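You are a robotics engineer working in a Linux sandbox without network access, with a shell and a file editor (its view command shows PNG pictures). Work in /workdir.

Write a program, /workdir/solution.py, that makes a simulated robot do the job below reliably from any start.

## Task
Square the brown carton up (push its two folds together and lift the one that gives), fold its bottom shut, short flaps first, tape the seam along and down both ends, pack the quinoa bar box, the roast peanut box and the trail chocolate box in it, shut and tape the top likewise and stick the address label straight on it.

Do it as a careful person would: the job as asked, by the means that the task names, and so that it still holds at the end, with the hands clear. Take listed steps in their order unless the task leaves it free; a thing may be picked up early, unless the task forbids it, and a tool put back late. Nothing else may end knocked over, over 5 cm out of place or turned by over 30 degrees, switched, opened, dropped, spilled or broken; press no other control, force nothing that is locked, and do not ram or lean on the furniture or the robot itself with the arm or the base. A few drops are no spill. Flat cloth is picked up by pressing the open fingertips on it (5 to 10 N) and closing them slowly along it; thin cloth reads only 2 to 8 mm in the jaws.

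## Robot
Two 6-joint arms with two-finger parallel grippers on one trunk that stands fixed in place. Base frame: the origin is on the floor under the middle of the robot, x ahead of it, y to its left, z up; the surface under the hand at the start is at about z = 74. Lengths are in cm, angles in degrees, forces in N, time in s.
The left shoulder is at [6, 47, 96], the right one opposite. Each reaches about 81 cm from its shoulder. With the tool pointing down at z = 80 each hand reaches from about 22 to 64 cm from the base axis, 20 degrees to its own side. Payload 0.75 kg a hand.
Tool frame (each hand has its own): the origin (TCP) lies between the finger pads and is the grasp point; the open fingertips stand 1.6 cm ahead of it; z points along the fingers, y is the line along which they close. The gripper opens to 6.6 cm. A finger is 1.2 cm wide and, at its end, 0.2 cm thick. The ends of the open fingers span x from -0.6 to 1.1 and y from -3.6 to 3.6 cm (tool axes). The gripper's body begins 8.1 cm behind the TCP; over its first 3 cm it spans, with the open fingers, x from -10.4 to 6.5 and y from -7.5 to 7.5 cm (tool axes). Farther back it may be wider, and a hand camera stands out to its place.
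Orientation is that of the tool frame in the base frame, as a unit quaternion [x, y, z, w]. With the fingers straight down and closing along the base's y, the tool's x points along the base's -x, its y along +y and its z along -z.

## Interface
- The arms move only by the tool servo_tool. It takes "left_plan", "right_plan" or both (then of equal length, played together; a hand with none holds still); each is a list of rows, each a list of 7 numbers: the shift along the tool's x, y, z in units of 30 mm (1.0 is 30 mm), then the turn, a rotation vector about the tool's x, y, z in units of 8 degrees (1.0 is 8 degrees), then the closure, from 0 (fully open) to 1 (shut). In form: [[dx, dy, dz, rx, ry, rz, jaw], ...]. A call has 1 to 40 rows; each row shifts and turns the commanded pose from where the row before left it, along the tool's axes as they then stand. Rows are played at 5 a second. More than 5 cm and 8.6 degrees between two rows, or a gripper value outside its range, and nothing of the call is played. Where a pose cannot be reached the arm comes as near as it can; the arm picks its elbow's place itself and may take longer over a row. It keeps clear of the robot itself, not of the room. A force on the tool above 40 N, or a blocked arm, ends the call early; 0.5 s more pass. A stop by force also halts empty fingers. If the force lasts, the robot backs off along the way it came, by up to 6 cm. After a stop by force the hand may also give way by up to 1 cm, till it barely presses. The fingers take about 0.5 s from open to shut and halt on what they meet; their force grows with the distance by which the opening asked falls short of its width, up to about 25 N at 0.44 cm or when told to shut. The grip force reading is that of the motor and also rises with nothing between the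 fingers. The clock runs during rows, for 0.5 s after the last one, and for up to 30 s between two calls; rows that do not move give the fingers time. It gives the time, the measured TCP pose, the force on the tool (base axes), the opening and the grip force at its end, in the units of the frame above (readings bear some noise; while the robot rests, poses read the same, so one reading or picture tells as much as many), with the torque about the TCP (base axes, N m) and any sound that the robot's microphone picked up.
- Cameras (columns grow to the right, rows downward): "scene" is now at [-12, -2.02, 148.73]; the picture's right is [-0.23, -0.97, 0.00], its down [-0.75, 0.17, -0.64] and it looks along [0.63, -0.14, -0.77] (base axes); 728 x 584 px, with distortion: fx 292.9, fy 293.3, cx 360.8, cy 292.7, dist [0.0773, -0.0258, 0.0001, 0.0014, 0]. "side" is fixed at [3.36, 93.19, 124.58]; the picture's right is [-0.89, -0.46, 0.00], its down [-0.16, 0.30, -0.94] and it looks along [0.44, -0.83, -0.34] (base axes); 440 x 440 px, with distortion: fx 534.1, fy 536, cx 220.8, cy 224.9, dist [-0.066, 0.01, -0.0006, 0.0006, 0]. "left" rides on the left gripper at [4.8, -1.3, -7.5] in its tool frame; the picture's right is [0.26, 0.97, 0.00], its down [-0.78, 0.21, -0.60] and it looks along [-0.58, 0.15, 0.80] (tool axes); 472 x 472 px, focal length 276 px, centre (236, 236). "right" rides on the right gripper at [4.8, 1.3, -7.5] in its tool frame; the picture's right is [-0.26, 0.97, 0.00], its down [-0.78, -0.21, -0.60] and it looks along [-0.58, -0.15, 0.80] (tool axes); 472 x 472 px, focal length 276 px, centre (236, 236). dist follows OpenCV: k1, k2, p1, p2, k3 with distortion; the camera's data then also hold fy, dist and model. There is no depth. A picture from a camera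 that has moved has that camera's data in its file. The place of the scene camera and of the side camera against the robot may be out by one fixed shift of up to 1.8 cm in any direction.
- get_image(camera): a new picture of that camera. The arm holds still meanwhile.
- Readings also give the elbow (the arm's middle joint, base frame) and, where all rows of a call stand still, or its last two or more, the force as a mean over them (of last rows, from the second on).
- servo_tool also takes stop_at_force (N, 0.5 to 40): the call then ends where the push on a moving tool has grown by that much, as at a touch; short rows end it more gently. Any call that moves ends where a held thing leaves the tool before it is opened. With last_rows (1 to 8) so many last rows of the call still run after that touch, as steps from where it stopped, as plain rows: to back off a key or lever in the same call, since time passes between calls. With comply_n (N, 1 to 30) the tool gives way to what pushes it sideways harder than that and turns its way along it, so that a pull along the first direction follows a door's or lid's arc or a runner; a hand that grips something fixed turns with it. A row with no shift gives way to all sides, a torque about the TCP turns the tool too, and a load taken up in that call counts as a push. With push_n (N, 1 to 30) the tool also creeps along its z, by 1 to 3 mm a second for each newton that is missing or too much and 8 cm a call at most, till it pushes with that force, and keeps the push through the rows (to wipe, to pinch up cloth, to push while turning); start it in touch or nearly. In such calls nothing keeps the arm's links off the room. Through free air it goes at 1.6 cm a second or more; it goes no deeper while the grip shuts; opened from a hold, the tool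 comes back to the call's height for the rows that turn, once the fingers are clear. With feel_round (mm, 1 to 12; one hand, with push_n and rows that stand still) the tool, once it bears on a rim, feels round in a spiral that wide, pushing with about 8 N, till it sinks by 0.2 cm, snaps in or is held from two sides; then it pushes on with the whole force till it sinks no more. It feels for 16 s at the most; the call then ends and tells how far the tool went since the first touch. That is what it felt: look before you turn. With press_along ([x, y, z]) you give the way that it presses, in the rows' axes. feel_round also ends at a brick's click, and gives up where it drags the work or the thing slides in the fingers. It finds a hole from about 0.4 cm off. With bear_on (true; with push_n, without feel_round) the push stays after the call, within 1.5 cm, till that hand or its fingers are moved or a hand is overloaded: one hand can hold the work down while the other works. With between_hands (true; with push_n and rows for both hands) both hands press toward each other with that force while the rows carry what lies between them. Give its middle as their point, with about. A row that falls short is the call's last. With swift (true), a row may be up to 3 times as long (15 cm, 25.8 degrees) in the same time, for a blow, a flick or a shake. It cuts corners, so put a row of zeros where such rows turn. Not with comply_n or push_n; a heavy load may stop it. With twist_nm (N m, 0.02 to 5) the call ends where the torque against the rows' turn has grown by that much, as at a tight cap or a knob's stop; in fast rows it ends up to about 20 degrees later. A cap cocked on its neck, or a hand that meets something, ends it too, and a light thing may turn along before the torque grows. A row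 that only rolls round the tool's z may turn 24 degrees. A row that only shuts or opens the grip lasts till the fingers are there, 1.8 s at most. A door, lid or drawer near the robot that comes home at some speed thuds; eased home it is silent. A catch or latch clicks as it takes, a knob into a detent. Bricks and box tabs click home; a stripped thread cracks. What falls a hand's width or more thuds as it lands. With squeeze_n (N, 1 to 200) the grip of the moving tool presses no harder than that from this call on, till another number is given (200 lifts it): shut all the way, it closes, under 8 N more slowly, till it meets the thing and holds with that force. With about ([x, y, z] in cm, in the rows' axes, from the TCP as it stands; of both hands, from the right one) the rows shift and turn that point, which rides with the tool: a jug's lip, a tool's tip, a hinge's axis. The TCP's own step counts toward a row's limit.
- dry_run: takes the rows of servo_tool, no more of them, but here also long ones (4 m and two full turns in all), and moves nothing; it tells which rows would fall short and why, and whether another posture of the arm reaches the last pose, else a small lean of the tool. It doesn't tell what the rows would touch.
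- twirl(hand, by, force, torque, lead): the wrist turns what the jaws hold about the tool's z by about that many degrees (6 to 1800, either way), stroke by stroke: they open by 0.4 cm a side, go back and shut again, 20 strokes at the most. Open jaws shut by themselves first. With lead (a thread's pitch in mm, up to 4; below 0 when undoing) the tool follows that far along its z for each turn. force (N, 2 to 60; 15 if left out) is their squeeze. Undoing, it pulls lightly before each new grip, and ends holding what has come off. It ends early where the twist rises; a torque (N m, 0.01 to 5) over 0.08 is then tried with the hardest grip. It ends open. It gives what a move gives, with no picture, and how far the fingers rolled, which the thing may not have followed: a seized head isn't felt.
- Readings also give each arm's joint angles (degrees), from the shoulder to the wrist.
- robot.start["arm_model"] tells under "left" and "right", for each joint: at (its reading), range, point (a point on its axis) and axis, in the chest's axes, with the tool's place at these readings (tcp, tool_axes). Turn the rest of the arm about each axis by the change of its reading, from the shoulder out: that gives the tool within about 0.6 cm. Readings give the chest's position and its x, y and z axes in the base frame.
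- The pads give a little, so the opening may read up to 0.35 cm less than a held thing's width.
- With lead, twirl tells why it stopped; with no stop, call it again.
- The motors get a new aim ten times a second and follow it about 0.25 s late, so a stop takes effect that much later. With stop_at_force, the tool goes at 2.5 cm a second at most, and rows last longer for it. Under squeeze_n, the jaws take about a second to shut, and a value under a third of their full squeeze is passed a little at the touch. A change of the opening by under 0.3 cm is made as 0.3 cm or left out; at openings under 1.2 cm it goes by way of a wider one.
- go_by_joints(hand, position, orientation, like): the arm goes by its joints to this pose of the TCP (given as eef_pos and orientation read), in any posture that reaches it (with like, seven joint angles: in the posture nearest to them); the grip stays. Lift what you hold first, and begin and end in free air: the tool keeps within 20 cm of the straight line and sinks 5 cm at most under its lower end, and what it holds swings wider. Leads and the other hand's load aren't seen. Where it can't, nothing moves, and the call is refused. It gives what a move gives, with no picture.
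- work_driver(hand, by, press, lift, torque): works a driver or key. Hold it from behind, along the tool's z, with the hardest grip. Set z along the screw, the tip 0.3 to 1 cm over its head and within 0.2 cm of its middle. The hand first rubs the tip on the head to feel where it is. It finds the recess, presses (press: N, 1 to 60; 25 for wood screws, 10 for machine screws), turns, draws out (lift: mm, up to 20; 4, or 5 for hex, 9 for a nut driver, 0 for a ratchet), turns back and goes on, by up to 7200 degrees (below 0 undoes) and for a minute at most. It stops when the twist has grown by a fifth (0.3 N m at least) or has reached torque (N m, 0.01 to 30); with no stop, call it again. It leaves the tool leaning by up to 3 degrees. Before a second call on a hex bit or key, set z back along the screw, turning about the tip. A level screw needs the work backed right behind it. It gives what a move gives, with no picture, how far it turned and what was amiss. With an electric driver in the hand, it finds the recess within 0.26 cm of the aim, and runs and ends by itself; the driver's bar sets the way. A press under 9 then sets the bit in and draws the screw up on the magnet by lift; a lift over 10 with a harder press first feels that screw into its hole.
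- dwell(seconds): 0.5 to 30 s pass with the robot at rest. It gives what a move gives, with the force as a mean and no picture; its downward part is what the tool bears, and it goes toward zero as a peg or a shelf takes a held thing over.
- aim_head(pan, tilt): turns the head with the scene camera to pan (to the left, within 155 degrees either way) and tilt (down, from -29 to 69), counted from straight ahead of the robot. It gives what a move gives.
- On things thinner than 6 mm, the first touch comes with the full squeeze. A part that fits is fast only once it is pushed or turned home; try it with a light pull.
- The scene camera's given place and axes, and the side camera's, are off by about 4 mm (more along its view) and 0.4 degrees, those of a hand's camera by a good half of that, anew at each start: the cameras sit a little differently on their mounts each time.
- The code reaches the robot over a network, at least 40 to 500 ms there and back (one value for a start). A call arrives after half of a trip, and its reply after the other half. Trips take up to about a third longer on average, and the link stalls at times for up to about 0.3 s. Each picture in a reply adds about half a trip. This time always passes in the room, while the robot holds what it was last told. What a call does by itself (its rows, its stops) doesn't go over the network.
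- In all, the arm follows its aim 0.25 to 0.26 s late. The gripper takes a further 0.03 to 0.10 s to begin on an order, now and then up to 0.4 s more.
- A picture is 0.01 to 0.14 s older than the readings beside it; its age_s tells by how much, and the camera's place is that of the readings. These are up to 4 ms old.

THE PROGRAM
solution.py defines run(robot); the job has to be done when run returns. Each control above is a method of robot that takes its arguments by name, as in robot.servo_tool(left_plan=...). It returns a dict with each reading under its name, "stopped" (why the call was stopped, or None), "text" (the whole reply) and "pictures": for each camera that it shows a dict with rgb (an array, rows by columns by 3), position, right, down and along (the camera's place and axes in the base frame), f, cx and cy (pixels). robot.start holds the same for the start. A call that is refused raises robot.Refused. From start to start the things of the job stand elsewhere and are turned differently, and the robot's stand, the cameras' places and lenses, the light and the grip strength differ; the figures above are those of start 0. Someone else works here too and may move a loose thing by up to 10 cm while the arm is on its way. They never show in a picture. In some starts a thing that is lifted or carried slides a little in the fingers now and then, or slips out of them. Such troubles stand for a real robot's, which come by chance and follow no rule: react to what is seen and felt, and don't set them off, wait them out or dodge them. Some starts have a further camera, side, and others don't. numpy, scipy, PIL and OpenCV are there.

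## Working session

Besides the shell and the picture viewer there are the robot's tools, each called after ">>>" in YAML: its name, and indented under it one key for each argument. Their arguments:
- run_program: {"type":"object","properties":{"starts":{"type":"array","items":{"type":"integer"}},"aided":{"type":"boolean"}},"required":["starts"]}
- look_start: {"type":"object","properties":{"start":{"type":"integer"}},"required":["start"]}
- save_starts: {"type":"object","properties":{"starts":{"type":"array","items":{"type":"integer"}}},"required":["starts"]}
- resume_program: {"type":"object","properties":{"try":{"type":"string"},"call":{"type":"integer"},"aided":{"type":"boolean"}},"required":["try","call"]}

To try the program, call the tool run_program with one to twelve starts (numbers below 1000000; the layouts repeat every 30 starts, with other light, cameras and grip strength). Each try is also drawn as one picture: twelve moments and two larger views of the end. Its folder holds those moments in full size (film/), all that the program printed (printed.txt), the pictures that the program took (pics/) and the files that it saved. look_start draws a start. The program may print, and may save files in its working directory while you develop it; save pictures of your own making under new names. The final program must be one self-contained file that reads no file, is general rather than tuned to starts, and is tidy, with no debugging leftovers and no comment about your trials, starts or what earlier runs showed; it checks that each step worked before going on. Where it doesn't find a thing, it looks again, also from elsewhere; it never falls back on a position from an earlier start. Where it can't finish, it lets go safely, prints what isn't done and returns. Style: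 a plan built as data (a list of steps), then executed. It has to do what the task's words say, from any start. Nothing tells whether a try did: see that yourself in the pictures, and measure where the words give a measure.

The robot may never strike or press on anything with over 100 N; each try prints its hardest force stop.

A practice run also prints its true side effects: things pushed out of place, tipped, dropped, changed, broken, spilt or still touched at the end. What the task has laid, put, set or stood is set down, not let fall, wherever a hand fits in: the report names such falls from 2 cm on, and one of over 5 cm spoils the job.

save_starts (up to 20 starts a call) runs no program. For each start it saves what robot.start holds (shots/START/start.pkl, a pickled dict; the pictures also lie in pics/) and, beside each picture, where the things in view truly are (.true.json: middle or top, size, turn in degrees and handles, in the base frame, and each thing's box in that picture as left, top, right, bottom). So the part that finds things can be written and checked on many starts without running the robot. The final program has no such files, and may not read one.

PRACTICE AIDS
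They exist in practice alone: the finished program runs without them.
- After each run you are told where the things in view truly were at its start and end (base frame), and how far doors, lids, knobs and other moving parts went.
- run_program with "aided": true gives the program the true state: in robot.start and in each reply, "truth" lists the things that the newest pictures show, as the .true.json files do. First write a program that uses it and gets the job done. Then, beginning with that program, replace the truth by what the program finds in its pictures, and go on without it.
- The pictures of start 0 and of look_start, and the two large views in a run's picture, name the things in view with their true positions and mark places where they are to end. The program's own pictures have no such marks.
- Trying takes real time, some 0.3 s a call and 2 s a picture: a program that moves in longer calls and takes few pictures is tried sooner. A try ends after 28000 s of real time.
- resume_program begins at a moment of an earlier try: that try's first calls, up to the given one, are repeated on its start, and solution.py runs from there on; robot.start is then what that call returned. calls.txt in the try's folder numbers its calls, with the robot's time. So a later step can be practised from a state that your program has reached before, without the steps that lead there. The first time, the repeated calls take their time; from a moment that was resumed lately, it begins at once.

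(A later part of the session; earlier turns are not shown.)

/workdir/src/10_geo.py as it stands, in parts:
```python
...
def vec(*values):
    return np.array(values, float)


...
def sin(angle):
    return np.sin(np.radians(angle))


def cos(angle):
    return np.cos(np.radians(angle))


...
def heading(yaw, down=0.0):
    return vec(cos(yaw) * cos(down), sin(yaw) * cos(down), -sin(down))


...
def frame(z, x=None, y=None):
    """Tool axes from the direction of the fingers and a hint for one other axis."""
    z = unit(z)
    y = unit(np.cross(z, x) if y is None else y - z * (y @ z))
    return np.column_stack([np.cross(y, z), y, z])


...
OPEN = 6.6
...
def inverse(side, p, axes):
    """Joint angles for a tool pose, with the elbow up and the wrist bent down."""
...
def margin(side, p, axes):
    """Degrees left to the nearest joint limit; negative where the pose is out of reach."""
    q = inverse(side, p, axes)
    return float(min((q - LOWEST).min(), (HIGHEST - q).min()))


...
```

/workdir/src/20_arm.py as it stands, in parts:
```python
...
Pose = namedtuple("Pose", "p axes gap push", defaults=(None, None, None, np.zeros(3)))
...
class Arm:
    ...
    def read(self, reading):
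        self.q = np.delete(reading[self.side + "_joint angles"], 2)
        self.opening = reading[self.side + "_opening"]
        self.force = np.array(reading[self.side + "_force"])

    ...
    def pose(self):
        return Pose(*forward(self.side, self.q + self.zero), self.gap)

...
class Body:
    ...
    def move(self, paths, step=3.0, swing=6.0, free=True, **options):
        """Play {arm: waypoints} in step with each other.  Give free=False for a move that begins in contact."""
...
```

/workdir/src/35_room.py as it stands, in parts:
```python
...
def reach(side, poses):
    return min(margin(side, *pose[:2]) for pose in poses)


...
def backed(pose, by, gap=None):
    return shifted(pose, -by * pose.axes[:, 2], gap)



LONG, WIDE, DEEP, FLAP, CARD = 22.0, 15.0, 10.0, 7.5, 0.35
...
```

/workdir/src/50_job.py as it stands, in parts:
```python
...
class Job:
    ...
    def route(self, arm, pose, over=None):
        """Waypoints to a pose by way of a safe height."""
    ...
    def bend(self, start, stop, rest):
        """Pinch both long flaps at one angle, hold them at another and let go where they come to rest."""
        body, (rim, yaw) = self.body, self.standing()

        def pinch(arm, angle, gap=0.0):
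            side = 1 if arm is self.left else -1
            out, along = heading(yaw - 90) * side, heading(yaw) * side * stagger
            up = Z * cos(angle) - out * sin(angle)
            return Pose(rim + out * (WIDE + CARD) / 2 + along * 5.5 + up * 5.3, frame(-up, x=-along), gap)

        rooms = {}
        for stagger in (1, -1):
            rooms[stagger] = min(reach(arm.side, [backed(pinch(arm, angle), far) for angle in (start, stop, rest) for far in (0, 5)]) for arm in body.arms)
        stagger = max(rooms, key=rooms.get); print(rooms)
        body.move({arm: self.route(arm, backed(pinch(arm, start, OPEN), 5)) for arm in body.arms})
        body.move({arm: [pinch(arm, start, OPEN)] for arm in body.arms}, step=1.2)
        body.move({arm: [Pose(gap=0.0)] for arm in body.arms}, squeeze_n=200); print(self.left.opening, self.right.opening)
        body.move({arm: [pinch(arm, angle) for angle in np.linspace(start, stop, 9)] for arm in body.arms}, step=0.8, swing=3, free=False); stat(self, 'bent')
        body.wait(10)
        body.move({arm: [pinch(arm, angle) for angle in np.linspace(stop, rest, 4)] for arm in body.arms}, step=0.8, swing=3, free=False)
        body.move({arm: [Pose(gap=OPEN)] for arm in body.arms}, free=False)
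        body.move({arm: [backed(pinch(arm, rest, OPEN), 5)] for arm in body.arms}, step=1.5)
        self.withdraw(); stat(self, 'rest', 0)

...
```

```bash
cd /workdir && sed -n 420,460p src/50_job.py; cat src/dev_pre.py src/dev_post.py exp/truth.py exp/g5.py exp/f7.py exp/g4.py exp/f1.py; cat tmp/mk.py tmp/fake.py tmp/lg.py tmp/tile.py; ls runs
```

```text
        body, left, right = self.body, self.left, self.right
        rim, yaw = self.standing()
        way, top, end = heading(yaw), rim + 0.3 * Z, LONG / 2 + CARD

        def roll(along, up, lean, facing=0, force=0.0, drag=0.0):
            normal, onward = Z * cos(facing) + way * sin(facing), way * cos(facing) - Z * sin(facing)
            return self.rolling(top + way * along + Z * up + normal * ROLLER, way, lean, onward * drag - normal * force)

        def go(*path, step=0.5):
            body.go(right, *path, step=step, swing=4, free=False)

        body.go(left, *self.route(left, straddle(rim, yaw, 6), rim[2] + 7))
        body.go(left, straddle(rim, yaw, 3.5, 4), straddle(rim, yaw, 0, 10), straddle(rim, yaw, 0, 24), step=0.7)
        far = next((lean for lean in (-25, -12) if reach("right", [roll(-end - 2.5, up, lean, -90) for up in (3, -5)]) > 4), 0)
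        body.go(right, *right.through(inverse("right", *roll(-end - 2.5, 3, far, -90)[:2])))
        self.gauge_gun()
        body.go(right, roll(-end - 2, -5, far, -90), step=1.5)
        go(roll(-end, -5, far, -90), roll(-end, -5, far, -90, 5))
        go(*[roll(-end, up, far, -90, 14) for up in (-5, -0.4)], roll(-end, -0.6, far, -90), step=0.3); gs(self, 'up')
        go(roll(-end - 0.3, 1.8, far / 2, -90), roll(-end + 0.8, 0.5, 0), roll(-end + 0.8, 0, 0), roll(-end + 0.8, 0, 0, 0, 12)); gs(self, 'corner')
        go(roll(-3, 0, 8, 0, 12, 3)); gs(self, 'top')
        body.go(left, straddle(rim, yaw), straddle(rim, yaw, 3), steady(rim, yaw, 3), steady(rim, yaw), steady(rim, yaw, 0, 22), step=1.0, free=False)
        go(roll(4, 0, 20, 0, 12, 3), roll(9, 0, 36, 0, 12, 2), roll(end - 0.5, 0, 42, 0, 11, 1)); gs(self, 'edge')
        go(roll(end - 0.5, 0, 44, 0, 4), roll(end + 1.2, 0, 50), roll(end + 0.8, 0.2, 56, 90), roll(end + 0.5, -1, 62, 90), roll(end, -1, 62, 90)); gs(self, 'round')
        go(*[roll(end, up, 62, 90, 14) for up in (-1, -0.6, -2.5, -4.8, -3.6)]); gs(self, 'down')
        go(roll(end, -3.6, 48, 90, 10), roll(end + 0.4, -3.6, 34, 90, 9), roll(end + 0.4, -3.6, 40, 90)); gs(self, 'cut')
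        go(roll(end + 3, -3.6, 36, 90), roll(end + 3, 6, 25, 90), roll(0, 8, 10), step=1.5)
        body.go(left, steady(rim, yaw), steady(rim, yaw, 4), free=False)
        self.withdraw(left)
        body.go(right, *right.through(self.gun_lift()[1])); gs(self, 'taped')

    def put_gun(self):
        arm, grip = self.right, self.gun_grip()
        self.body.go(arm, *arm.through(*self.gun_lift()[::-1]), step=2)
        self.body.go(arm, grip._replace(gap=0.0), step=0.5, free=False)
        arm.lever, arm.load = Z * TIP, 0.0
        self.body.go(arm, grip._replace(gap=0.0), Pose(gap=OPEN), Pose(), backed(grip, 7), step=1.5, free=False)
        self.body.go(arm, *arm.through(np.r_[self.gun_lift()[1][:3], inverse("right", *backed(grip, 7)[:2])[3:]]))
        self.withdraw(arm); stat(self, 'gun'); print(self.robot.T['red tape gun'])

# ---------------------------------------------------------------- DEV
import sys, pickle, base64, traceback, zlib
np.set_printoptions(precision=1, suppress=True, linewidth=170)
class Proxy:
    def __init__(s, r, n=0):
        s.r, s.n, s.start, s.Refused, s.T, s.log, s.views, s.snaps, s.fresh, s.step = r, n, r.start, r.Refused, {}, [], [], {}, {}, ''
        s.note(r.start)
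    def note(s, r):
        s.fresh = {t['name'].replace('brown carton ', ''): t for t in r.get('truth', [])}; s.T.update(s.fresh)
    def __getattr__(s, k):
        def f(**kw):
            s.n += 1; r = getattr(s.r, k)(**kw); s.note(r)
            if k != 'get_image':
                s.log.append(dict(n=s.n, k=k, aim={a.side: a.aim for a in s.arms}, goal={a.side: tuple(a.goal) for a in s.arms}, r={a: b for a, b in r.items() if a not in ('pictures', 'truth')}))
                x = [l for l in r.get('text', '').split('\n') if l and not l.startswith(('left', 'right', 'chest', 'head', 'time', 'stop', 'truth'))]
                x = [l for l in x if not l.startswith('heard')]
                if x: print('   #%d' % s.n, ' '.join(x)[:200])
            return r
        return f
    def save(s): pickle.dump(dict(log=s.log, views=s.views, snaps=s.snaps), open('log.pkl', 'wb'))

_look = Job.look
def look(s, arm=None, tag=''):
    v = _look(s, arm); r = s.robot; name = '%03d%s%s.png' % (r.n, 's' if arm is None else arm.side[0], tag)
    cv2.imwrite(name, v.rgb[:, :, ::-1])
    r.views.append(dict(name=name, step=getattr(r, 'step', ''), origin=v.origin, axes=v.axes, matrix=v.matrix, dist=v.dist, truth=r.fresh, side=arm and arm.side,
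                        q={a.side: a.q + a.zero for a in s.body.arms}, gap={a.side: a.opening for a in s.body.arms}, world=plain(s.__dict__)))
    return v
Job.look = look
def plain(d):
    f = lambda v: (type(v).__name__, *map(f, v)) if hasattr(v, '_fields') else {k: f(x) for k, x in v.items()} if isinstance(v, dict) else v
    return {k: f(v) for k, v in d.items() if k not in ('robot', 'body', 'left', 'right', 'survey')}
def unplain(d):
    f = lambda v: globals()[v[0]](*map(f, v[1:])) if isinstance(v, tuple) and v and isinstance(v[0], str) and v[0][0].isupper() else {k: f(x) for k, x in v.items()} if isinstance(v, dict) else v
    return {k: f(v) for k, v in d.items()}
def snap(s, name):
    r = s.robot; r.snaps[name] = dict(n=r.n, job=plain(s.__dict__), arms=[plain(a.__dict__) for a in s.body.arms], T=dict(r.T), reading=r.log[-1]['r'] if r.log else SNAP and SNAP['reading'])
def arms(s):
    return ' '.join('%s tip%s lag%s F%s' % (a.side[0].upper(), a.tip, a.lag, a.force.round()) for a in s.body.arms)
def stat(s, tag, more=True):
    s.look(None, tag); T = s.robot.T; c = T['brown carton']
    print('#%d' % s.robot.n, tag, c['centre'], c['yaw'], c['tilt'], {k.replace(' flap', '').replace(' bottom', 'B').replace(' top', 'T'): v['now'] for k, v in T.items() if 'now' in v and abs(v['now']) > 2.5 and k not in ('back wall', 'right wall')}, arms(s) if more else '')
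def run(robot):
    if SNAP:
        robot.start = {**SNAP['reading'], **robot.start}
    r = Proxy(robot, SNAP['n'] if SNAP else 0); job = Job(r); r.arms = job.body.arms
    if SNAP:
        job.__dict__.update(unplain(SNAP['job'])); r.T = {**SNAP['T'], **r.T}
        for a, d in zip(job.body.arms, SNAP['arms']): a.__dict__.update(unplain(d))
    try:
        dev(job)
    except Exception:
        tb = traceback.extract_tb(sys.exc_info()[2]); print('>> #%d' % r.n, repr(sys.exc_info()[1]), [(f.name, f.lineno) for f in tb[3:]], tb[-1].line[:150], arms(job))
    snap(job, 'end'); r.save(); print('end at call', r.n)
def do(job, *steps):
    for st in steps:
        st = st if isinstance(st, tuple) else (st,); name = '_'.join(str(x).split()[0] for x in st if not isinstance(x, np.ndarray)); snap(job, name); job.robot.step = name; print('--', name, 'from call', job.robot.n)
        getattr(job, st[0])(*st[1:])
def _blk(t): return Block(vec(*t['centre']), t['yaw'], vec(*t['size']))
def survey(s):
    T = s.robot.T; q = T['quinoa bar box']['centre']; p = T['roast peanut box']['centre']
    s.corner = vec(32.5 if q[0] > 39 else 27, 35.5 if p[1] > 7 else 25.5, TABLE); L = _blk(T['address label'])
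    s.things['label'] = L; s.things['feeder'] = Block(L.middle + heading(L.yaw + 90) * 2.6 - Z * 3.8, L.yaw, vec(12, 11.8, 7.5))
    s.things['gun'] = _blk(next(v for k, v in T.items() if 'gun' in k))
def find_boxes(s):
    s.look()
    for k in BOXES:
        if 'FAKE' not in globals() or k not in s.things: s.things[k] = _blk(s.robot.T[k])
def refine_box(s, name, arm): 
    s.look(arm)
    if 'FAKE' not in globals(): s.things[name] = _blk(s.robot.T[name])
    return True
def find_flat(s):
    s.look(); c = s.robot.T['brown carton']; print('flat', c['centre'], c['yaw']); return at_height(c['centre'], TABLE) - 11 * heading(c['yaw']), c['yaw']
Job.take_stock, Job.find_boxes, Job.refine_box, Job.find_flat = survey, find_boxes, refine_box, find_flat
if 'FAKE' in globals(): solve_errors = lambda v: (np.zeros((3, 12)), 999, 999)
def true_carton(s):
    T = s.robot.T; c = T['brown carton']; exp = getattr(s, 'carton', None); ins = T['inside']; d = vec(*ins['top']) - c['centre']
    if exp is not None and abs(exp.axes[2, 0]) > 0.7:
        L = Z * np.sign(exp.axes[2, 0]); d = at_height(d, 0)
    else:
        L = heading(c['yaw']); L = L * (1 if exp is None else np.sign(L @ exp.axes[:, 0])); d -= L * (d @ L)
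    if exp is not None and abs(exp.axes[2, 2]) > 0.7:
        B = Z * np.sign(exp.axes[2, 2]); W = np.cross(B, L)
    elif exp is not None and abs(exp.axes[2, 0]) > 0.7:
        W = turn(L, -np.degrees(np.arctan2(4.5, 7.6))) @ unit(d); print('W', W * 10, exp.axes[:, 1] * 10, c, ins); W = W if W @ exp.axes[:, 1] > 0.97 else exp.axes[:, 1]; B = np.cross(L, W)
    else:
        W = Z; B = np.cross(L, W)
    return Carton(c['centre'] + W * 7.67 + L * 7.5 * cos(wall(s)), np.column_stack([L, W, B]))
def find_carton(s):
    s.look()
    if 'FAKE' not in globals() or not hasattr(s, 'carton'): s.carton = true_carton(s)
    return s.carton
Job.find_carton = find_carton
def wall(s):
    F = s.robot.fresh
    return next((v for v in [F[k]['now'] if k != 'back wall' else 180 - F[k]['now'] for k in ('left wall', 'right wall', 'back wall') if k in F]), s.robot.T['left wall']['now'])
def gauge_gun(s):
    s.look(); g = s.robot.T['red tape gun']; P = s.right.pose; G = P.axes @ s.gun_hold; d = G.T @ (vec(*g['centre']) - g['handles'][0])
    phi = -np.degrees(np.arctan2(d[2], d[0])) if 'FAKE' not in globals() else 10; print('pivot', phi)
    R = s.gun_hold @ turn(Y, phi) @ s.gun_hold.T; s.gun_hold = R @ s.gun_hold; s.right.lever = R @ s.right.lever
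Job.gauge_gun = gauge_gun
def gs(job, tag):
    job.look(None, tag); T = job.robot.T; c = T['brown carton']; g = T['red tape gun']; r = job.right; P = r.pose
    G = P.axes @ job.gun_hold; d = G.T @ (vec(*g['centre']) - g['handles'][0]); h = ' '.join(x for x in job.body.sounds if x); job.body.sounds.clear()
    print('#%d' % job.robot.n, tag, c['centre'], c['yaw'], c['tilt'], [T[k]['now'] for k in T if k.split()[0] in ('front', 'back') and 'flap' in k and T[k]['now'] > 20], 'piv %.0f' % -np.degrees(np.arctan2(d[2], d[0])), 'lag', r.goal.p + r.goal.axes @ r.lever - P.p - P.axes @ r.lever, r.force.round(), 'L', job.left.lag, h[:60])
def dev(job):
    do(job, 'turn_over', ('bend', 0, -55, -33), ('pack', 'quinoa bar box', 2.0, 0.5), ('pack', 'trail chocolate box', -3.2, 0.7), ('pack', 'roast peanut box', 0.3, 4.3), ('bend', -33, 15, 2))
def dev(job):
    do(job, ('fold', True), ('swing', vec(42, -12, 0), 136), ('fold', False), 'take_gun')
def dev(job):
    job.right.load = 3.0
    do(job, 'tape', 'put_gun')
    rim, yaw = job.standing(); t = heading(yaw)
    job.body.go(job.right, *job.route(job.right, Pose(rim - t * 19 + Z * 4, frame(heading(yaw, 75), x=-t), OPEN))); job.look(job.right, 'far'); job.withdraw()
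def dev(job):
    do(job,'calibrate','take_stock'); print(job.left.zero,job.right.zero,job.head)
    do(job,*[('set_aside',n,k) for k,n in enumerate(BOXES)],'draw_flat','square_up')
# mk.py exp [run snapshot]: development build -> solution.py, then the kinematic check
import sys,pickle,glob,base64,zlib,subprocess
src=''.join(open(f).read() for f in sorted(glob.glob('src/[0-8]*.py')))+open('src/dev_pre.py').read()
if len(sys.argv)>3:
    S=pickle.load(open(f'runs/{sys.argv[2]}/log.pkl','rb'))['snaps'][sys.argv[3]]; print('resume',sys.argv[2],'call',S['n'])
    src+=f'SNAP=pickle.loads(zlib.decompress(base64.b64decode({base64.b64encode(zlib.compress(pickle.dumps(S)))!r})))\n'
else: src+='SNAP=None\n'
open('solution.py','w').write(src+open('src/dev_post.py').read()+open('exp/truth.py').read()+open(f'exp/{sys.argv[1]}.py').read())
# kinematic stand-in: fake.py [start]
import sys,pickle,numpy as np,os,io,contextlib,json,glob
from scipy.spatial.transform import Rotation as Rot
G={'FAKE':True}; exec(open('solution.py').read(),G)
class F:
    class Refused(Exception): pass
    def __init__(s,r):
        s.start=dict(r); s.r=dict(r); s.c={}; s.d={}
        for i,h in enumerate(('left','right')):
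            q=np.delete(r[h+'_joint angles'],2); s.d[h]=G['SNAP']['arms'][i]['drift'] if G['SNAP'] else np.zeros(6); s.c[h]=G['SNAP']['arms'][i]['aim'] if G['SNAP'] else G['forward'](h,q-G['sag'](q))
    def servo_tool(s,**k):
        for h in('left','right'):
            for row in k.get(h+'_plan',[]):
                p,R=s.c[h]; row=np.array(row)
                if not k.get('swift') and(np.linalg.norm(row[:3])*3>5 or np.linalg.norm(row[3:6])*8>8.6): print('!! long row',row)
                s.c[h]=p+R@row[:3]*3,R@Rot.from_rotvec(np.radians(row[3:6]*8)).as_matrix(); q=G['inverse'](h,*s.c[h]); q=q+G['sag'](q)
                old=np.delete(s.r[h+'_joint angles'],2); q=np.clip(old,q-G['FRICTION'],q+G['FRICTION'])
                if abs(q-old).max()>30: print('!! jump',h,old.round(),q.round())
                s.r[h+'_joint angles']=list(np.insert(q,2,0)); s.r[h+'_opening']=6.6*(1-row[6])
        s.r['stopped']=None; return dict(s.r)
    def get_image(s,camera): return dict(pictures={camera:dict(rgb=np.zeros((8,8,3),np.uint8),f=1,cx=1,cy=1,position=[0,0,0],right=[1,0,0],down=[0,1,0],along=[0,0,1])})
    def dwell(s,**k): return dict(s.r)
    aim_head=dwell
if G['SNAP']: r=dict(G['SNAP']['reading'],text='')
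else:
    s=sys.argv[1]; r=pickle.load(open(f'shots/{s}/start.pkl','rb')); r['text']=''; r['truth']=[t for f in glob.glob(f'shots/{s}/pics/*.true.json') for t in json.load(open(f))['things']]
os.makedirs('/tmp/fk',exist_ok=True); os.chdir('/tmp/fk')
o=io.StringIO()
with contextlib.redirect_stdout(o): G['run'](F(r))
o=o.getvalue(); print(o[o.index('>>'):] if '>>' in o else '\n'.join(l for l in o.split('\n') if l.startswith('!!')) or 'kinematics ok')
# lg.py run from to : readings
import sys,pickle,numpy as np
np.set_printoptions(precision=1,suppress=True,linewidth=200)
L=pickle.load(open(f'runs/{sys.argv[1]}/log.pkl','rb'))['log']
for e in L:
    if int(sys.argv[2])<=e['n']<=int(sys.argv[3]):
        r=e['r']; print(e['n'],e['k'][:5],r['time_s'],*['%s p%s F%s o%.2f'%(h[0].upper(),np.array(r[h+'_eef_pos']),np.array(r[h+'_force']).round(),r[h+'_opening']) for h in (sys.argv[4:] or ('left','right'))],r.get('stopped') or '')
import cv2,sys,numpy as np,os
# usage: tile.py out cols scale file[:rot][@x0,y0,x1,y1] ...
out,cols,sc=sys.argv[1],int(sys.argv[2]),float(sys.argv[3]); ims=[]
for a in sys.argv[4:]:
    crop=None; rot=0
    if '@' in a: a,c=a.split('@'); crop=[int(x) for x in c.split(',')]
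    if ':' in a: a,r=a.split(':'); rot=int(r)
    im=cv2.imread(a)
    if im is None: print('missing',a); continue
    if crop: im=im[crop[1]:crop[3],crop[0]:crop[2]]
    im=np.ascontiguousarray(np.rot90(im,rot//90))
    im=cv2.resize(im,None,fx=sc,fy=sc,interpolation=cv2.INTER_CUBIC if sc>1 else cv2.INTER_AREA)
    cv2.putText(im,os.path.basename(a)[:-4],(3,14),0,0.5,(0,0,0),3); cv2.putText(im,os.path.basename(a)[:-4],(3,14),0,0.5,(0,255,255),1)
    ims.append(im)
H=max(i.shape[0] for i in ims); W=max(i.shape[1] for i in ims)
rows=(len(ims)+cols-1)//cols; g=np.zeros((H*rows,W*cols,3),np.uint8)
for k,im in enumerate(ims): g[k//cols*H:k//cols*H+im.shape[0],k%cols*W:k%cols*W+im.shape[1]]=im
cv2.imwrite(out,g); print(g.shape)
002_start3
003_start3
004_start3
004_start4
005_start3
006_start3
007_start3
008_start3
009_start3
010_start3
011_start3
012_start3
013_start3
014_start3
015_start3
016_start3
017_start3
018_start3
019_start3
020_start3
021_start0
021_start1
021_start3
022_start3
023_start3
024_start3
025_start3
026_start3
027_start3
028_start3
029_start3
030_start3
031_start3
032_start3
033_start3
034_start3
035_start3
036_start3
037_start3
038_start3
039_start3
040_start3
041_start3
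042_start3
043_start3
044_start3
045_start3
046_start3
047_start3
048_start3
049_start3
050_start3
051_start3
```

```bash
cd /workdir && cat > tmp/k9.py <<'E'
import glob
exec(''.join(open(f).read() for f in sorted(glob.glob('src/[0-3]*.py'))))
np.set_printoptions(precision=0,suppress=True,linewidth=170)
def pinch(side,rim,yaw,angle,stagger,off=5.5,flip=1,lead=0):
    s=1 if side=='left' else -1
    out,along=heading(yaw-90)*s,heading(yaw)*s*stagger
    up=Z*cos(angle)-out*sin(angle)
    return Pose(rim+out*(WIDE+CARD)/2+along*off+up*5.3,frame(-up,x=-along*flip),0)
for rim,yaw in ((vec(40,1,84.4),172),):
  for st in (1,-1):
    for side in('left','right'):
        print(st,side)
        for a in (15,0,-15,-30,-45,-55): 
            P=pinch(side,rim,yaw,a,st); print('  ',a,inverse(side,*P[:2]),round(margin(side,*P[:2])), P.p)
E
python3 tmp/k9.py
```

```text
1 left
   15 [  57.   39.   64.  -10.   88. -130.] 28 [35.  8. 90.]
   0 [  52.   29.   81.    0.   71. -136.] 32 [36.  9. 90.]
   -15 [  46.   22.   94.   14.   56. -150.] 18 [36. 11. 90.]
   -30 [  39.   18.  105.   36.   47. -172.] -4 [36. 12. 89.]
   -45 [ 32.  19. 113.  63.  47. 159.] 9 [36. 13. 88.]
   -55 [ 28.  22. 116.  78.  52. 142.] 26 [36. 14. 87.]
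1 right
   15 [ 50.  67.  11.  -9. 114.  55.] -13 [45. -6. 90.]
   0 [46. 45. 52.  0. 83. 54.] 22 [44. -7. 90.]
   -15 [42. 33. 74. 11. 61. 45.] 34 [44. -9. 90.]
   -30 [37. 27. 90. 30. 45. 26.] 37 [ 44. -10.  89.]
   -45 [ 31.  25. 102.  62.  38.  -7.] 30 [ 44. -11.  88.]
   -55 [ 28.  27. 108.  84.  42. -30.] 34 [ 44. -12.  87.]
-1 left
   15 [ 49.  67.  11. -12. 111.  38.] -13 [46.  6. 90.]
   0 [44. 48. 45.  0. 87. 36.] 19 [47.  8. 90.]
   -15 [38. 39. 64. 14. 70. 26.] 28 [47.  9. 90.]
   -30 [32. 35. 76. 32. 60. 10.] 32 [47. 10. 89.]
   -45 [ 27.  35.  85.  53.  57. -11.] 32 [47. 12. 88.]
   -55 [ 23.  37.  88.  67.  59. -24.] 30 [47. 12. 87.]
-1 right
   15 [  59.   46.   51.   -6.   97. -113.] 21 [34. -4. 90.]
   0 [  56.   32.   75.    0.   73. -116.] 35 [33. -6. 90.]
   -15 [  53.   22.   94.    9.   52. -124.] 44 [33. -7. 90.]
   -30 [  48.   16.  109.   30.   34. -146.] 22 [33. -8. 89.]
   -45 [ 43.  14. 121.  77.  27. 165.] 3 [ 33. -10.  88.]
   -55 [ 40.  17. 127. 105.  35. 134.] 27 [ 33. -10.  87.]
```

```bash
cd /workdir && python3 - <<'E'
s=open('src/50_job.py').read()
old=s[s.index("        def pinch(arm, angle, gap=0.0):\n            side = 1 if arm is self.left"):s.index("        body.move({arm: self.route(arm, backed(pinch(arm, start, OPEN), 5))")]
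new='''        def pose(arm, angle, gap, stagger, flip):
            side = 1 if arm is self.left else -1
            out, along = heading(yaw - 90) * side, heading(yaw) * side * stagger
            up = Z * cos(angle) - out * sin(angle)
            return Pose(rim + out * (WIDE + CARD) / 2 + along * 4.5 + up * 5.3, frame(-up, x=flip * along), gap)

        def room(arm, *style):
            angles = np.linspace(min(start, stop), max(start, stop), 12)
            return reach(arm.side, [pose(arm, angle, 0, *style) for angle in angles] + [backed(pose(arm, angle, 0, *style), 4) for angle in (start, rest)])

        styles = [{arm: max(((stagger, 1), (stagger, -1)), key=lambda style: room(arm, *style)) for arm in body.arms} for stagger in (1, -1)]
        styles = max(styles, key=lambda style: min(room(arm, *style[arm]) for arm in body.arms)); print([(styles[a], room(a, *styles[a])) for a in body.arms])

        def pinch(arm, angle, gap=0.0):
            return pose(arm, angle, gap, *styles[arm])

'''
s=s.replace(old,new).replace("backed(pinch(arm, start, OPEN), 5)","backed(pinch(arm, start, OPEN), 4.5)").replace("backed(pinch(arm, rest, OPEN), 5)","backed(pinch(arm, rest, OPEN), 4.5)")
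open('src/50_job.py','w').write(s)
E
python3 tmp/mk.py g5 051_start3 end && python3 tmp/fake.py
```

```text
resume 051_start3 call 275
>> #352 Trouble('the quinoa bar box could not be picked up') [('pack', 630), ('take_box', 598)]  L tip[ 30.   44.  102.4] lag[ 0.  0. -0.] F[ 2. -1.  1.] R tip[ 30.  -62.  102.4] lag[ 0. -0.  0.] F[ 3. -2.  1.]
end at call 352
```

```bash
cd /workdir && sed -i "s|s.r\['stopped'\]=None; return dict(s.r)|s.r['stopped']=None\n        if k.get('squeeze_n')==12: s.r['left_opening']=4.8\n        return dict(s.r)|" tmp/fake.py && python3 tmp/fake.py
```

```text
>> #368 Trouble('the right arm cannot reach that far') [('bend', 823), ('move', 234)]  L tip[36.8 11.  87.3] lag[0. 0. 0.] F[ 2. -1.  1.] R tip[43.1 -9.6 87.4] lag[-0. -0.  0.] F[ 3. -2.  1.]
end at call 368
```

```bash
cd /workdir && python3 - <<'E'
s=open('src/50_job.py').read()
s=s.replace('''        def pose(arm, angle, gap, stagger, flip):
            side = 1 if arm is self.left else -1
            out, along = heading(yaw - 90) * side, heading(yaw) * side * stagger
            up = Z * cos(angle) - out * sin(angle)
            return Pose(rim + out * (WIDE + CARD) / 2 + along * 4.5 + up * 5.3, frame(-up, x=flip * along), gap)
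''','''        def pose(arm, angle, gap, along, flip):
            out = heading(yaw - 90 if arm is self.left else yaw + 90)
            up = Z * cos(angle) - out * sin(angle)
            return Pose(rim + out * (WIDE + CARD) / 2 + heading(yaw) * along + up * 5.3, frame(-up, x=flip * heading(yaw)), gap)
''').replace('''        styles = [{arm: max(((stagger, 1), (stagger, -1)), key=lambda style: room(arm, *style)) for arm in body.arms} for stagger in (1, -1)]
''','''        styles = [{arm: max(((along, 1), (along, -1)), key=lambda style: room(arm, *style)) for arm, along in zip(body.arms, stagger)}
                  for stagger in ((7, 0), (0, 7))]
''')
open('src/50_job.py','w').write(s)
E
python3 tmp/mk.py g5 051_start3 end && python3 tmp/fake.py
```

```text
resume 051_start3 call 275
kinematics ok
```

>>> resume_program:
  try: "051_start3"
  call: 275
  aided: true

```text
start 3: the program ran to its end; ended at 819 s after 101 calls; force stops 0; side effects: parcel back top is still touched; parcel front top is still touched; picture: runs/052_start3/film.png
truly, at the start (base frame, cm): brown carton middle [51.4, -16.3, 74.2], turned -88.0 degrees; quinoa bar box middle [41.2, 2.2, 75.9], turned -38.0 degrees; brown carton inside top [46.9, -16.4, 81.8], turned -88.0 degrees; roast peanut box middle [41.7, 12.8, 76.0], turned -13.0 degrees; trail chocolate box middle [53.0, 5.4, 75.5], turned -83.0 degrees; address label middle [62.7, 4.5, 81.5], turned -84.0 degrees; brown carton back wall middle [51.9, -31.2, 75.1], turned to 178.0 degrees (shut 90.0, open 0.0); brown carton back bottom flap middle [43.0, -31.5, 75.1], turned to 0.0 degrees (shut 90.0, open 0.0); brown carton right bottom flap middle [43.5, -35.0, 74.4], turned to -0.0 degrees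 (shut 90.0, open 0.0); brown carton back top flap middle [60.7, -31.0, 75.1], turned to 0.0 degrees (shut 90.0, open 0.0); red tape gun middle [51.3, -49.6, 76.9], turned 15.0 degrees; brown carton front bottom flap middle [42.5, -16.5, 74.2], turned to 0.0 degrees (shut 90.0, open 0.0); brown carton left wall middle [51.3, -12.8, 74.8], turned to 2.0 degrees (shut 90.0, open 0.0); brown carton left bottom flap middle [42.8, -13.0, 74.8], turned to 0.0 degrees (shut 90.0, open 0.0); brown carton front top flap middle [60.3, -16.0, 74.2], turned to 0.0 degrees (shut 90.0, open 0.0); brown carton left top flap middle [59.8, -12.5, 74.8], turned to 0.0 degrees (shut 90.0, open 0.0)
truly, at the end (base frame, cm): brown carton middle [39.4, -5.0, 79.2], turned 174.0 degrees; quinoa bar box middle [36.6, 2.5, 76.6], turned -95.0 degrees; brown carton inside top [40.2, 2.7, 74.8], turned 174.0 degrees; roast peanut box middle [39.6, 3.0, 80.1], turned -94.0 degrees; trail chocolate box middle [42.7, 1.9, 76.1], turned -95.0 degrees; address label middle [62.7, 4.5, 81.5], turned -84.0 degrees; brown carton back top flap middle [40.4, 9.8, 88.1], turned to 8.3 degrees (shut 90.0, open 0.0); brown carton front top flap middle [39.4, -4.4, 88.1], turned to 8.7 degrees (shut 90.0, open 0.0); brown carton right top flap middle [28.8, 3.9, 87.7], turned to 0.2 degrees (shut 90.0, open 0.0); brown carton back wall middle [40.4, 10.4, 79.2], turned to 92.6 degrees (shut 90.0, open 0.0); brown carton right wall middle [28.8, 4.0, 79.2], turned to 87.4 degrees (shut 90.0, open 0.0); brown carton left top flap middle [51.0, 1.5, 87.7], turned to 0.1 degrees (shut 90.0, open 0.0); brown carton back bottom flap middle [40.0, 6.6, 74.2], turned to 90.2 degrees (shut 90.0, open 0.0); brown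 carton right bottom flap middle [32.6, 3.7, 74.6], turned to 89.8 degrees (shut 90.0, open 0.0); brown carton left wall middle [51.0, 1.5, 79.2], turned to 87.4 degrees (shut 90.0, open 0.0); brown carton front bottom flap middle [39.8, -1.2, 74.2], turned to 90.1 degrees (shut 90.0, open 0.0)
truly, parts that move: brown carton back wall turns from 90 (shut) to 0 (open) degrees: 178 at the start, 92.4 to 178 on the way, 92.6 at the end; brown carton back bottom flap turns from 90 (shut) to 0 (open) degrees: 0 at the start, 0 to 90.4 on the way, 90.2 at the end; brown carton right bottom flap turns from 90 (shut) to 0 (open) degrees: -0 at the start, -0 to 90.2 on the way, 89.8 at the end; brown carton back top flap turns from 90 (shut) to 0 (open) degrees: 0 at the start, -53.8 to 8.3 on the way, 8.3 at the end; brown carton front bottom flap turns from 90 (shut) to 0 (open) degrees: 0 at the start, 0 to 90.3 on the way, 90.1 at the end; brown carton left wall turns from 90 (shut) to 0 (open) degrees: 2 at the start, 2 to 87.6 on the way, 87.4 at the end; brown carton left bottom flap turns from 90 (shut) to 0 (open) degrees: 0 at the start, 0 to 90.4 on the way, 89.9 at the end; brown carton front top flap turns from 90 (shut) to 0 (open) degrees: 0 at the start, -52.3 to 8.7 on the way, 8.7 at the end
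leftB': 89.9, 'frontT': -28.6} 
-- pack_trail_-3.2_0.7 from call 328
#344 over [39.6, -5.7, 79.2] 174.0 90 {'backB': 90.2, 'rightB': 89.9, 'backT': -29.7, 'frontB': 90.2, 'left wall': 87.4, 'leftB': 89.9, 'frontT': -28.6} L tip[43.5  1.7 95.4] lag[-0.2 -0.1 -0.6] F[ 1. -1.  0.] R tip[ 29.9 -62.  102.3] lag[0.1 0.  0.1] F[-3.  2. -2.]
#347 down [39.6, -5.7, 79.2] 174.0 90 {'backB': 90.2, 'rightB': 89.9, 'backT': -33.0, 'frontB': 90.2, 'left wall': 87.4, 'leftB': 89.9, 'frontT': -28.5} L tip[43.5  1.  77.2] lag[-0.2  0.6 -1.2] F[ 1. -1. 12.] R tip[ 29.9 -62.  102.3] lag[0.1 0.  0.1] F[-3.  2. -2.]
{'name': 'trail chocolate box', 'centre': [43.1, 1.2, 77.7], 'size': [10.0, 4.5, 3.0], 'yaw': -95.0, 'tilt': 1, 'foot_top_z': [76.1, 79.3]}
{'name': 'trail chocolate box', 'centre': [42.7, 1.8, 76.1], 'size': [10.0, 4.5, 3.0], 'yaw': -94.0, 'tilt': 7, 'foot_top_z': [74.4, 77.9]}
#353 packed [39.4, -5.0, 79.2] 174.0 90 {'backB': 90.2, 'rightB': 89.9, 'backT': -29.9, 'frontB': 90.2, 'left wall': 87.4, 'leftB': 89.9, 'frontT': -28.3} 
-- pack_roast_0.3_4.3 from call 353
#362 over [39.4, -5.0, 79.2] 174.0 90 {'backB': 90.2, 'rightB': 89.9, 'backT': -29.9, 'frontB': 90.2, 'left wall': 87.4, 'leftB': 89.9, 'frontT': -28.3} L tip[39.7  2.9 97. ] lag[-0.1 -0.3 -1.2] F[ 2. -1.  0.] R tip[ 29.9 -62.  102.3] lag[0.1 0.  0.1] F[-3.  1. -3.]
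#365 down [39.4, -5.0, 79.2] 174.0 90 {'backB': 90.2, 'rightB': 89.8, 'backT': -29.9, 'frontB': 90.2, 'left wall': 87.4, 'leftB': 89.9, 'frontT': -28.3} L tip[39.5  2.6 80.2] lag[0.  0.1 0.4] F[1. 1. 9.] R tip[ 29.9 -62.  102.3] lag[0.1 0.  0.1] F[-3.  1. -2.]
{'name': 'roast peanut box', 'centre': [39.2, 3.0, 80.4], 'size': [7.5, 5.2, 4.0], 'yaw': -96.0, 'tilt': 2, 'foot_top_z': [78.3, 82.5]}
{'name': 'roast peanut box', 'centre': [39.5, 3.0, 80.1], 'size': [7.5, 5.2, 4.0], 'yaw': -94.0, 'tilt': 16, 'foot_top_z': [77.5, 82.8]}
#371 packed [39.4, -5.0, 79.2] 174.0 90 {'backB': 90.2, 'rightB': 89.9, 'backT': -29.9, 'frontB': 90.2, 'left wall': 87.4, 'leftB': 89.9, 'frontT': -28.3} 
-- bend_-33_15_2 from call 371
[((0, 1), 22.357660193248407), ((7, 1), 19.150529878716796)]
0.26 0.25
>> #376 Trouble('the move was stopped: stopped in row 17 (left hand): the arm was blocked (arm near the other arm); the commanded pose is now the measured one') [('bend', 823), ('move', 241)] raise Trouble("the move was stopped: " + reply["stopped"]) L tip[40.6  9.6 88. ] lag[0. 0. 0.] F[ 2. -2.  5.] R tip[32.4 -3.8 87.8] lag[0. 0. 0.] F[2. 4. 6.]
end at call 376
```

```bash
cd /workdir && cut -c1-330 runs/052_start3/printed.txt | sed "s/'backB': 90.., //; s/'rightB': [0-9.]*, //; s/'frontB': [0-9.]*, //; s/'leftB': [0-9.]*, //; s/'left wall': [0-9.]*,//" | head -30; ls runs/052_start3 | tr '\n' ' '
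```

```text
-- turn_over from call 275
grips [(array([ 0.5, -0.8, -0.3]), array([-0.7, -0.6,  0.4])), (array([-0.3,  0.9, -0.2]), array([-0.8, -0.4, -0.5]))]
#279 held [36.1, -17.7, 86.6] -42.0 90 { 'leftB': 90.1} L tip[42.6 -1.8 84.7] lag[-0.1 -0.2  0.4] F[ 8.  3. -2.] R tip[ 31.7 -14.1  85. ] lag[-0.1 -0.   0.1] F[-6. -7.  0.]
#281 mid [34.0, -16.0, 90.6] -83.0 100 { 'leftB': 90.1} L tip[40.3 -0.4 93.8] lag[-0.  -0.   0.3] F[ 4.  6. -4.] R tip[ 32.2 -14.4  96.1] lag[ 0.  -0.  -0.1] F[-4. -6. -2.]
#283 down [38.1, -15.1, 86.1] 163.0 87 { 'leftB': 90.0} L tip[40.2  0.3 91.4] lag[-0.   0.1 -0.1] F[1. 6. 2.] R tip[ 38.  -15.9  91.8] lag[-0.1  0.1 -0.4] F[-4. -6.  5.]
#286 quarter [37.0, -15.3, 85.3] 90.0 87 { 'leftB': 90.0} L tip[ 29.7  44.  102.9] lag[ 0.3 -0.1 -0.5] F[ 3. -1.  2.] R tip[ 29.9 -62.  102.6] lag[ 0.1 -0.  -0.2] F[ 2. -1.  2.]
W [-0.1 10.   0. ] [1.4 9.9 0. ] {'name': 'brown carton', 'centre': [37.0, -15.3, 85.3], 'size': [22.0, 10.1, 0.4], 'yaw': 90.0, 'tilt': 87, 'foot_top_z': [74.3, 96.3]} {'name': 'brown carton inside', 'top': [41.5, -7.6, 85.7], 'size': [20.8, 13.8], 'yaw': 90.0}
grips [(array([ 0.3, -0.9,  0.2]), array([-0.8, -0.4, -0.5])), (array([0.2, 1. , 0.1]), array([-0.8,  0.2, -0.5]))]
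#290 held [37.2, -15.2, 85.4] 90.0 88 { 'leftB': 90.0} L tip[33.5  0.6 84.9] lag[-0.4 -0.1  0. ] F[-1. 10.  0.] R tip[ 33.4 -15.7  84.8] lag[-0.2  0.1  0.1] F[-3. -9.  1.]
#292 mid [33.9, -12.1, 86.1] 178.0 91 { 'leftB': 90.0} L tip[35.3  3.6 90.3] lag[0.  0.1 0.1] F[-4.  8.  1.] R tip[ 34.9 -12.6  89.7] lag[-0.3  0.2  0.3] F[-2. -7.  1.]
#294 down [39.6, -6.9, 79.2] 174.0 90 { 'leftB': 90.0} L tip[41.3  8.6 83.5] lag[-0.2  0.  -0.3] F[-4.  8.  6.] R tip[39.1 -7.4 83.5] lag[-0.2  0.1 -0.3] F[ -4. -11.   5.]
#298 over [39.6, -6.9, 79.2] 174.0 90 { 'leftB': 90.0} L tip[ 29.9  44.  102.9] lag[ 0.2  0.  -0.5] F[ 3. -0.  2.] R tip[ 29.9 -62.1 102.3] lag[0.2 0.1 0.1] F[-3.  1. -0.]
-- bend_0_-55_-33 from call 298
[((7, 1), 33.74331447738536), ((0, 1), 26.95006853400838)]
0.25 0.25
#304 bent [39.5, -6.9, 79.2] 174.0 90 {'backT': -52.8,  'frontT': -51.4} L tip[34.  11.8 86.4] lag[ 0.2  0.4 -0.1] F[ 1. -3.  4.] R tip[38.7 -9.5 86.5] lag[ 0.3 -0.4 -0.1] F[-1.  2.  5.]
#310 rest [39.7, -6.8, 79.2] 174.0 90 {'backT': -29.8,  'frontT': -28.9} 
-- pack_quinoa_2.0_0.5 from call 310
#319 over [39.7, -6.8, 79.2] 174.0 90 {'backT': -29.8,  'frontT': -28.9} L tip[38.4  1.  96.9] lag[-0.2 -0.  -1.3] F[ 2. -3.  1.] R tip[ 30.  -61.9 102.3] lag[ 0.  -0.1  0.1] F[-3.  1. -2.]
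#322 down [39.7, -6.6, 79.5] 174.0 91 {'backT': -29.8,  'frontT': -28.8} L tip[37.9  0.8 76.7] lag[ 0.3  0.2 -0.1] F[-1.  0. 12.] R tip[ 30.  -61.9 102.3] lag[ 0.  -0.1  0.1] F[-2.  2. -2.]
{'name': 'quinoa bar box', 'centre': [37.5, 1.0, 76.8], 'size': [9.0, 4.8, 3.8], 'yaw': -95.0, 'tilt': 1, 'foot_top_z': [74.8, 78.8]}
{'name': 'quinoa bar box', 'centre': [37.6, 1.9, 76.5], 'size': [9.0, 4.8, 3.8], 'yaw': -96.0, 'tilt': 6, 'foot_top_z': [74.4, 78.7]}
#328 packed [39.6, -5.7, 79.2] 174.0 90 {'backT': -29.7,  'frontT': -28.6} 
-- pack_trail_-3.2_0.7 from call 328
#344 over [39.6, -5.7, 79.2] 174.0 90 {'backT': -29.7,  'frontT': -28.6} L tip[43.5  1.7 95.4] lag[-0.2 -0.1 -0.6] F[ 1. -1.  0.] R tip[ 29.9 -62.  102.3] lag[0.1 0.  0.1] F[-3.  2. -2.]
#347 down [39.6, -5.7, 79.2] 174.0 90 {'backT': -33.0,  'frontT': -28.5} L tip[43.5  1.  77.2] lag[-0.2  0.6 -1.2] F[ 1. -1. 12.] R tip[ 29.9 -62.  102.3] lag[0.1 0.  0.1] F[-3.  2. -2.]
{'name': 'trail chocolate box', 'centre': [43.1, 1.2, 77.7], 'size': [10.0, 4.5, 3.0], 'yaw': -95.0, 'tilt': 1, 'foot_top_z': [76.1, 79.3]}
{'name': 'trail chocolate box', 'centre': [42.7, 1.8, 76.1], 'size': [10.0, 4.5, 3.0], 'yaw': -94.0, 'tilt': 7, 'foot_top_z': [74.4, 77.9]}
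#353 packed [39.4, -5.0, 79.2] 174.0 90 {'backT': -29.9,  'frontT': -28.3} 
-- pack_roast_0.3_4.3 from call 353
276s.png 279sheld.png 281smid.png 283sdown.png 286squarter.png 287s.png 290sheld.png 292smid.png 294sdown.png 298sover.png 299s.png 304sbent.png 310srest.png 311s.png 313l.png 317s.png 319sover.png 322sdown.png 323l.png 326l.png 328spacked.png 329s.png 331l.png 336s.png 338l.png 342s.png 344sover.png 347sdown.png 348l.png 351l.png 353spacked.png 354s.png 356l.png 360s.png 362sover.png 365sdown.png 366l.png 369l.png 371spacked.png 372s.png calls.txt film film.png log.pkl pics printed.txt solution.py 
```

```bash
cd /workdir/runs/052_start3 && python3 ../../tmp/tile.py ../../tmp/a.png 4 1.6 286squarter.png@180,170,440,400 298sover.png@180,170,440,400 310srest.png@180,170,440,400 322sdown.png@180,170,440,400 328spacked.png@180,170,440,400 347sdown.png@180,170,440,400 365sdown.png@180,170,440,400 371spacked.png@180,170,440,400 && python3 ../../tmp/tile.py ../../tmp/b.png 3 0.9 323l.png 326l.png 348l.png 351l.png 366l.png 369l.png
```

```text
(736, 1664, 3)
(850, 1275, 3)
```

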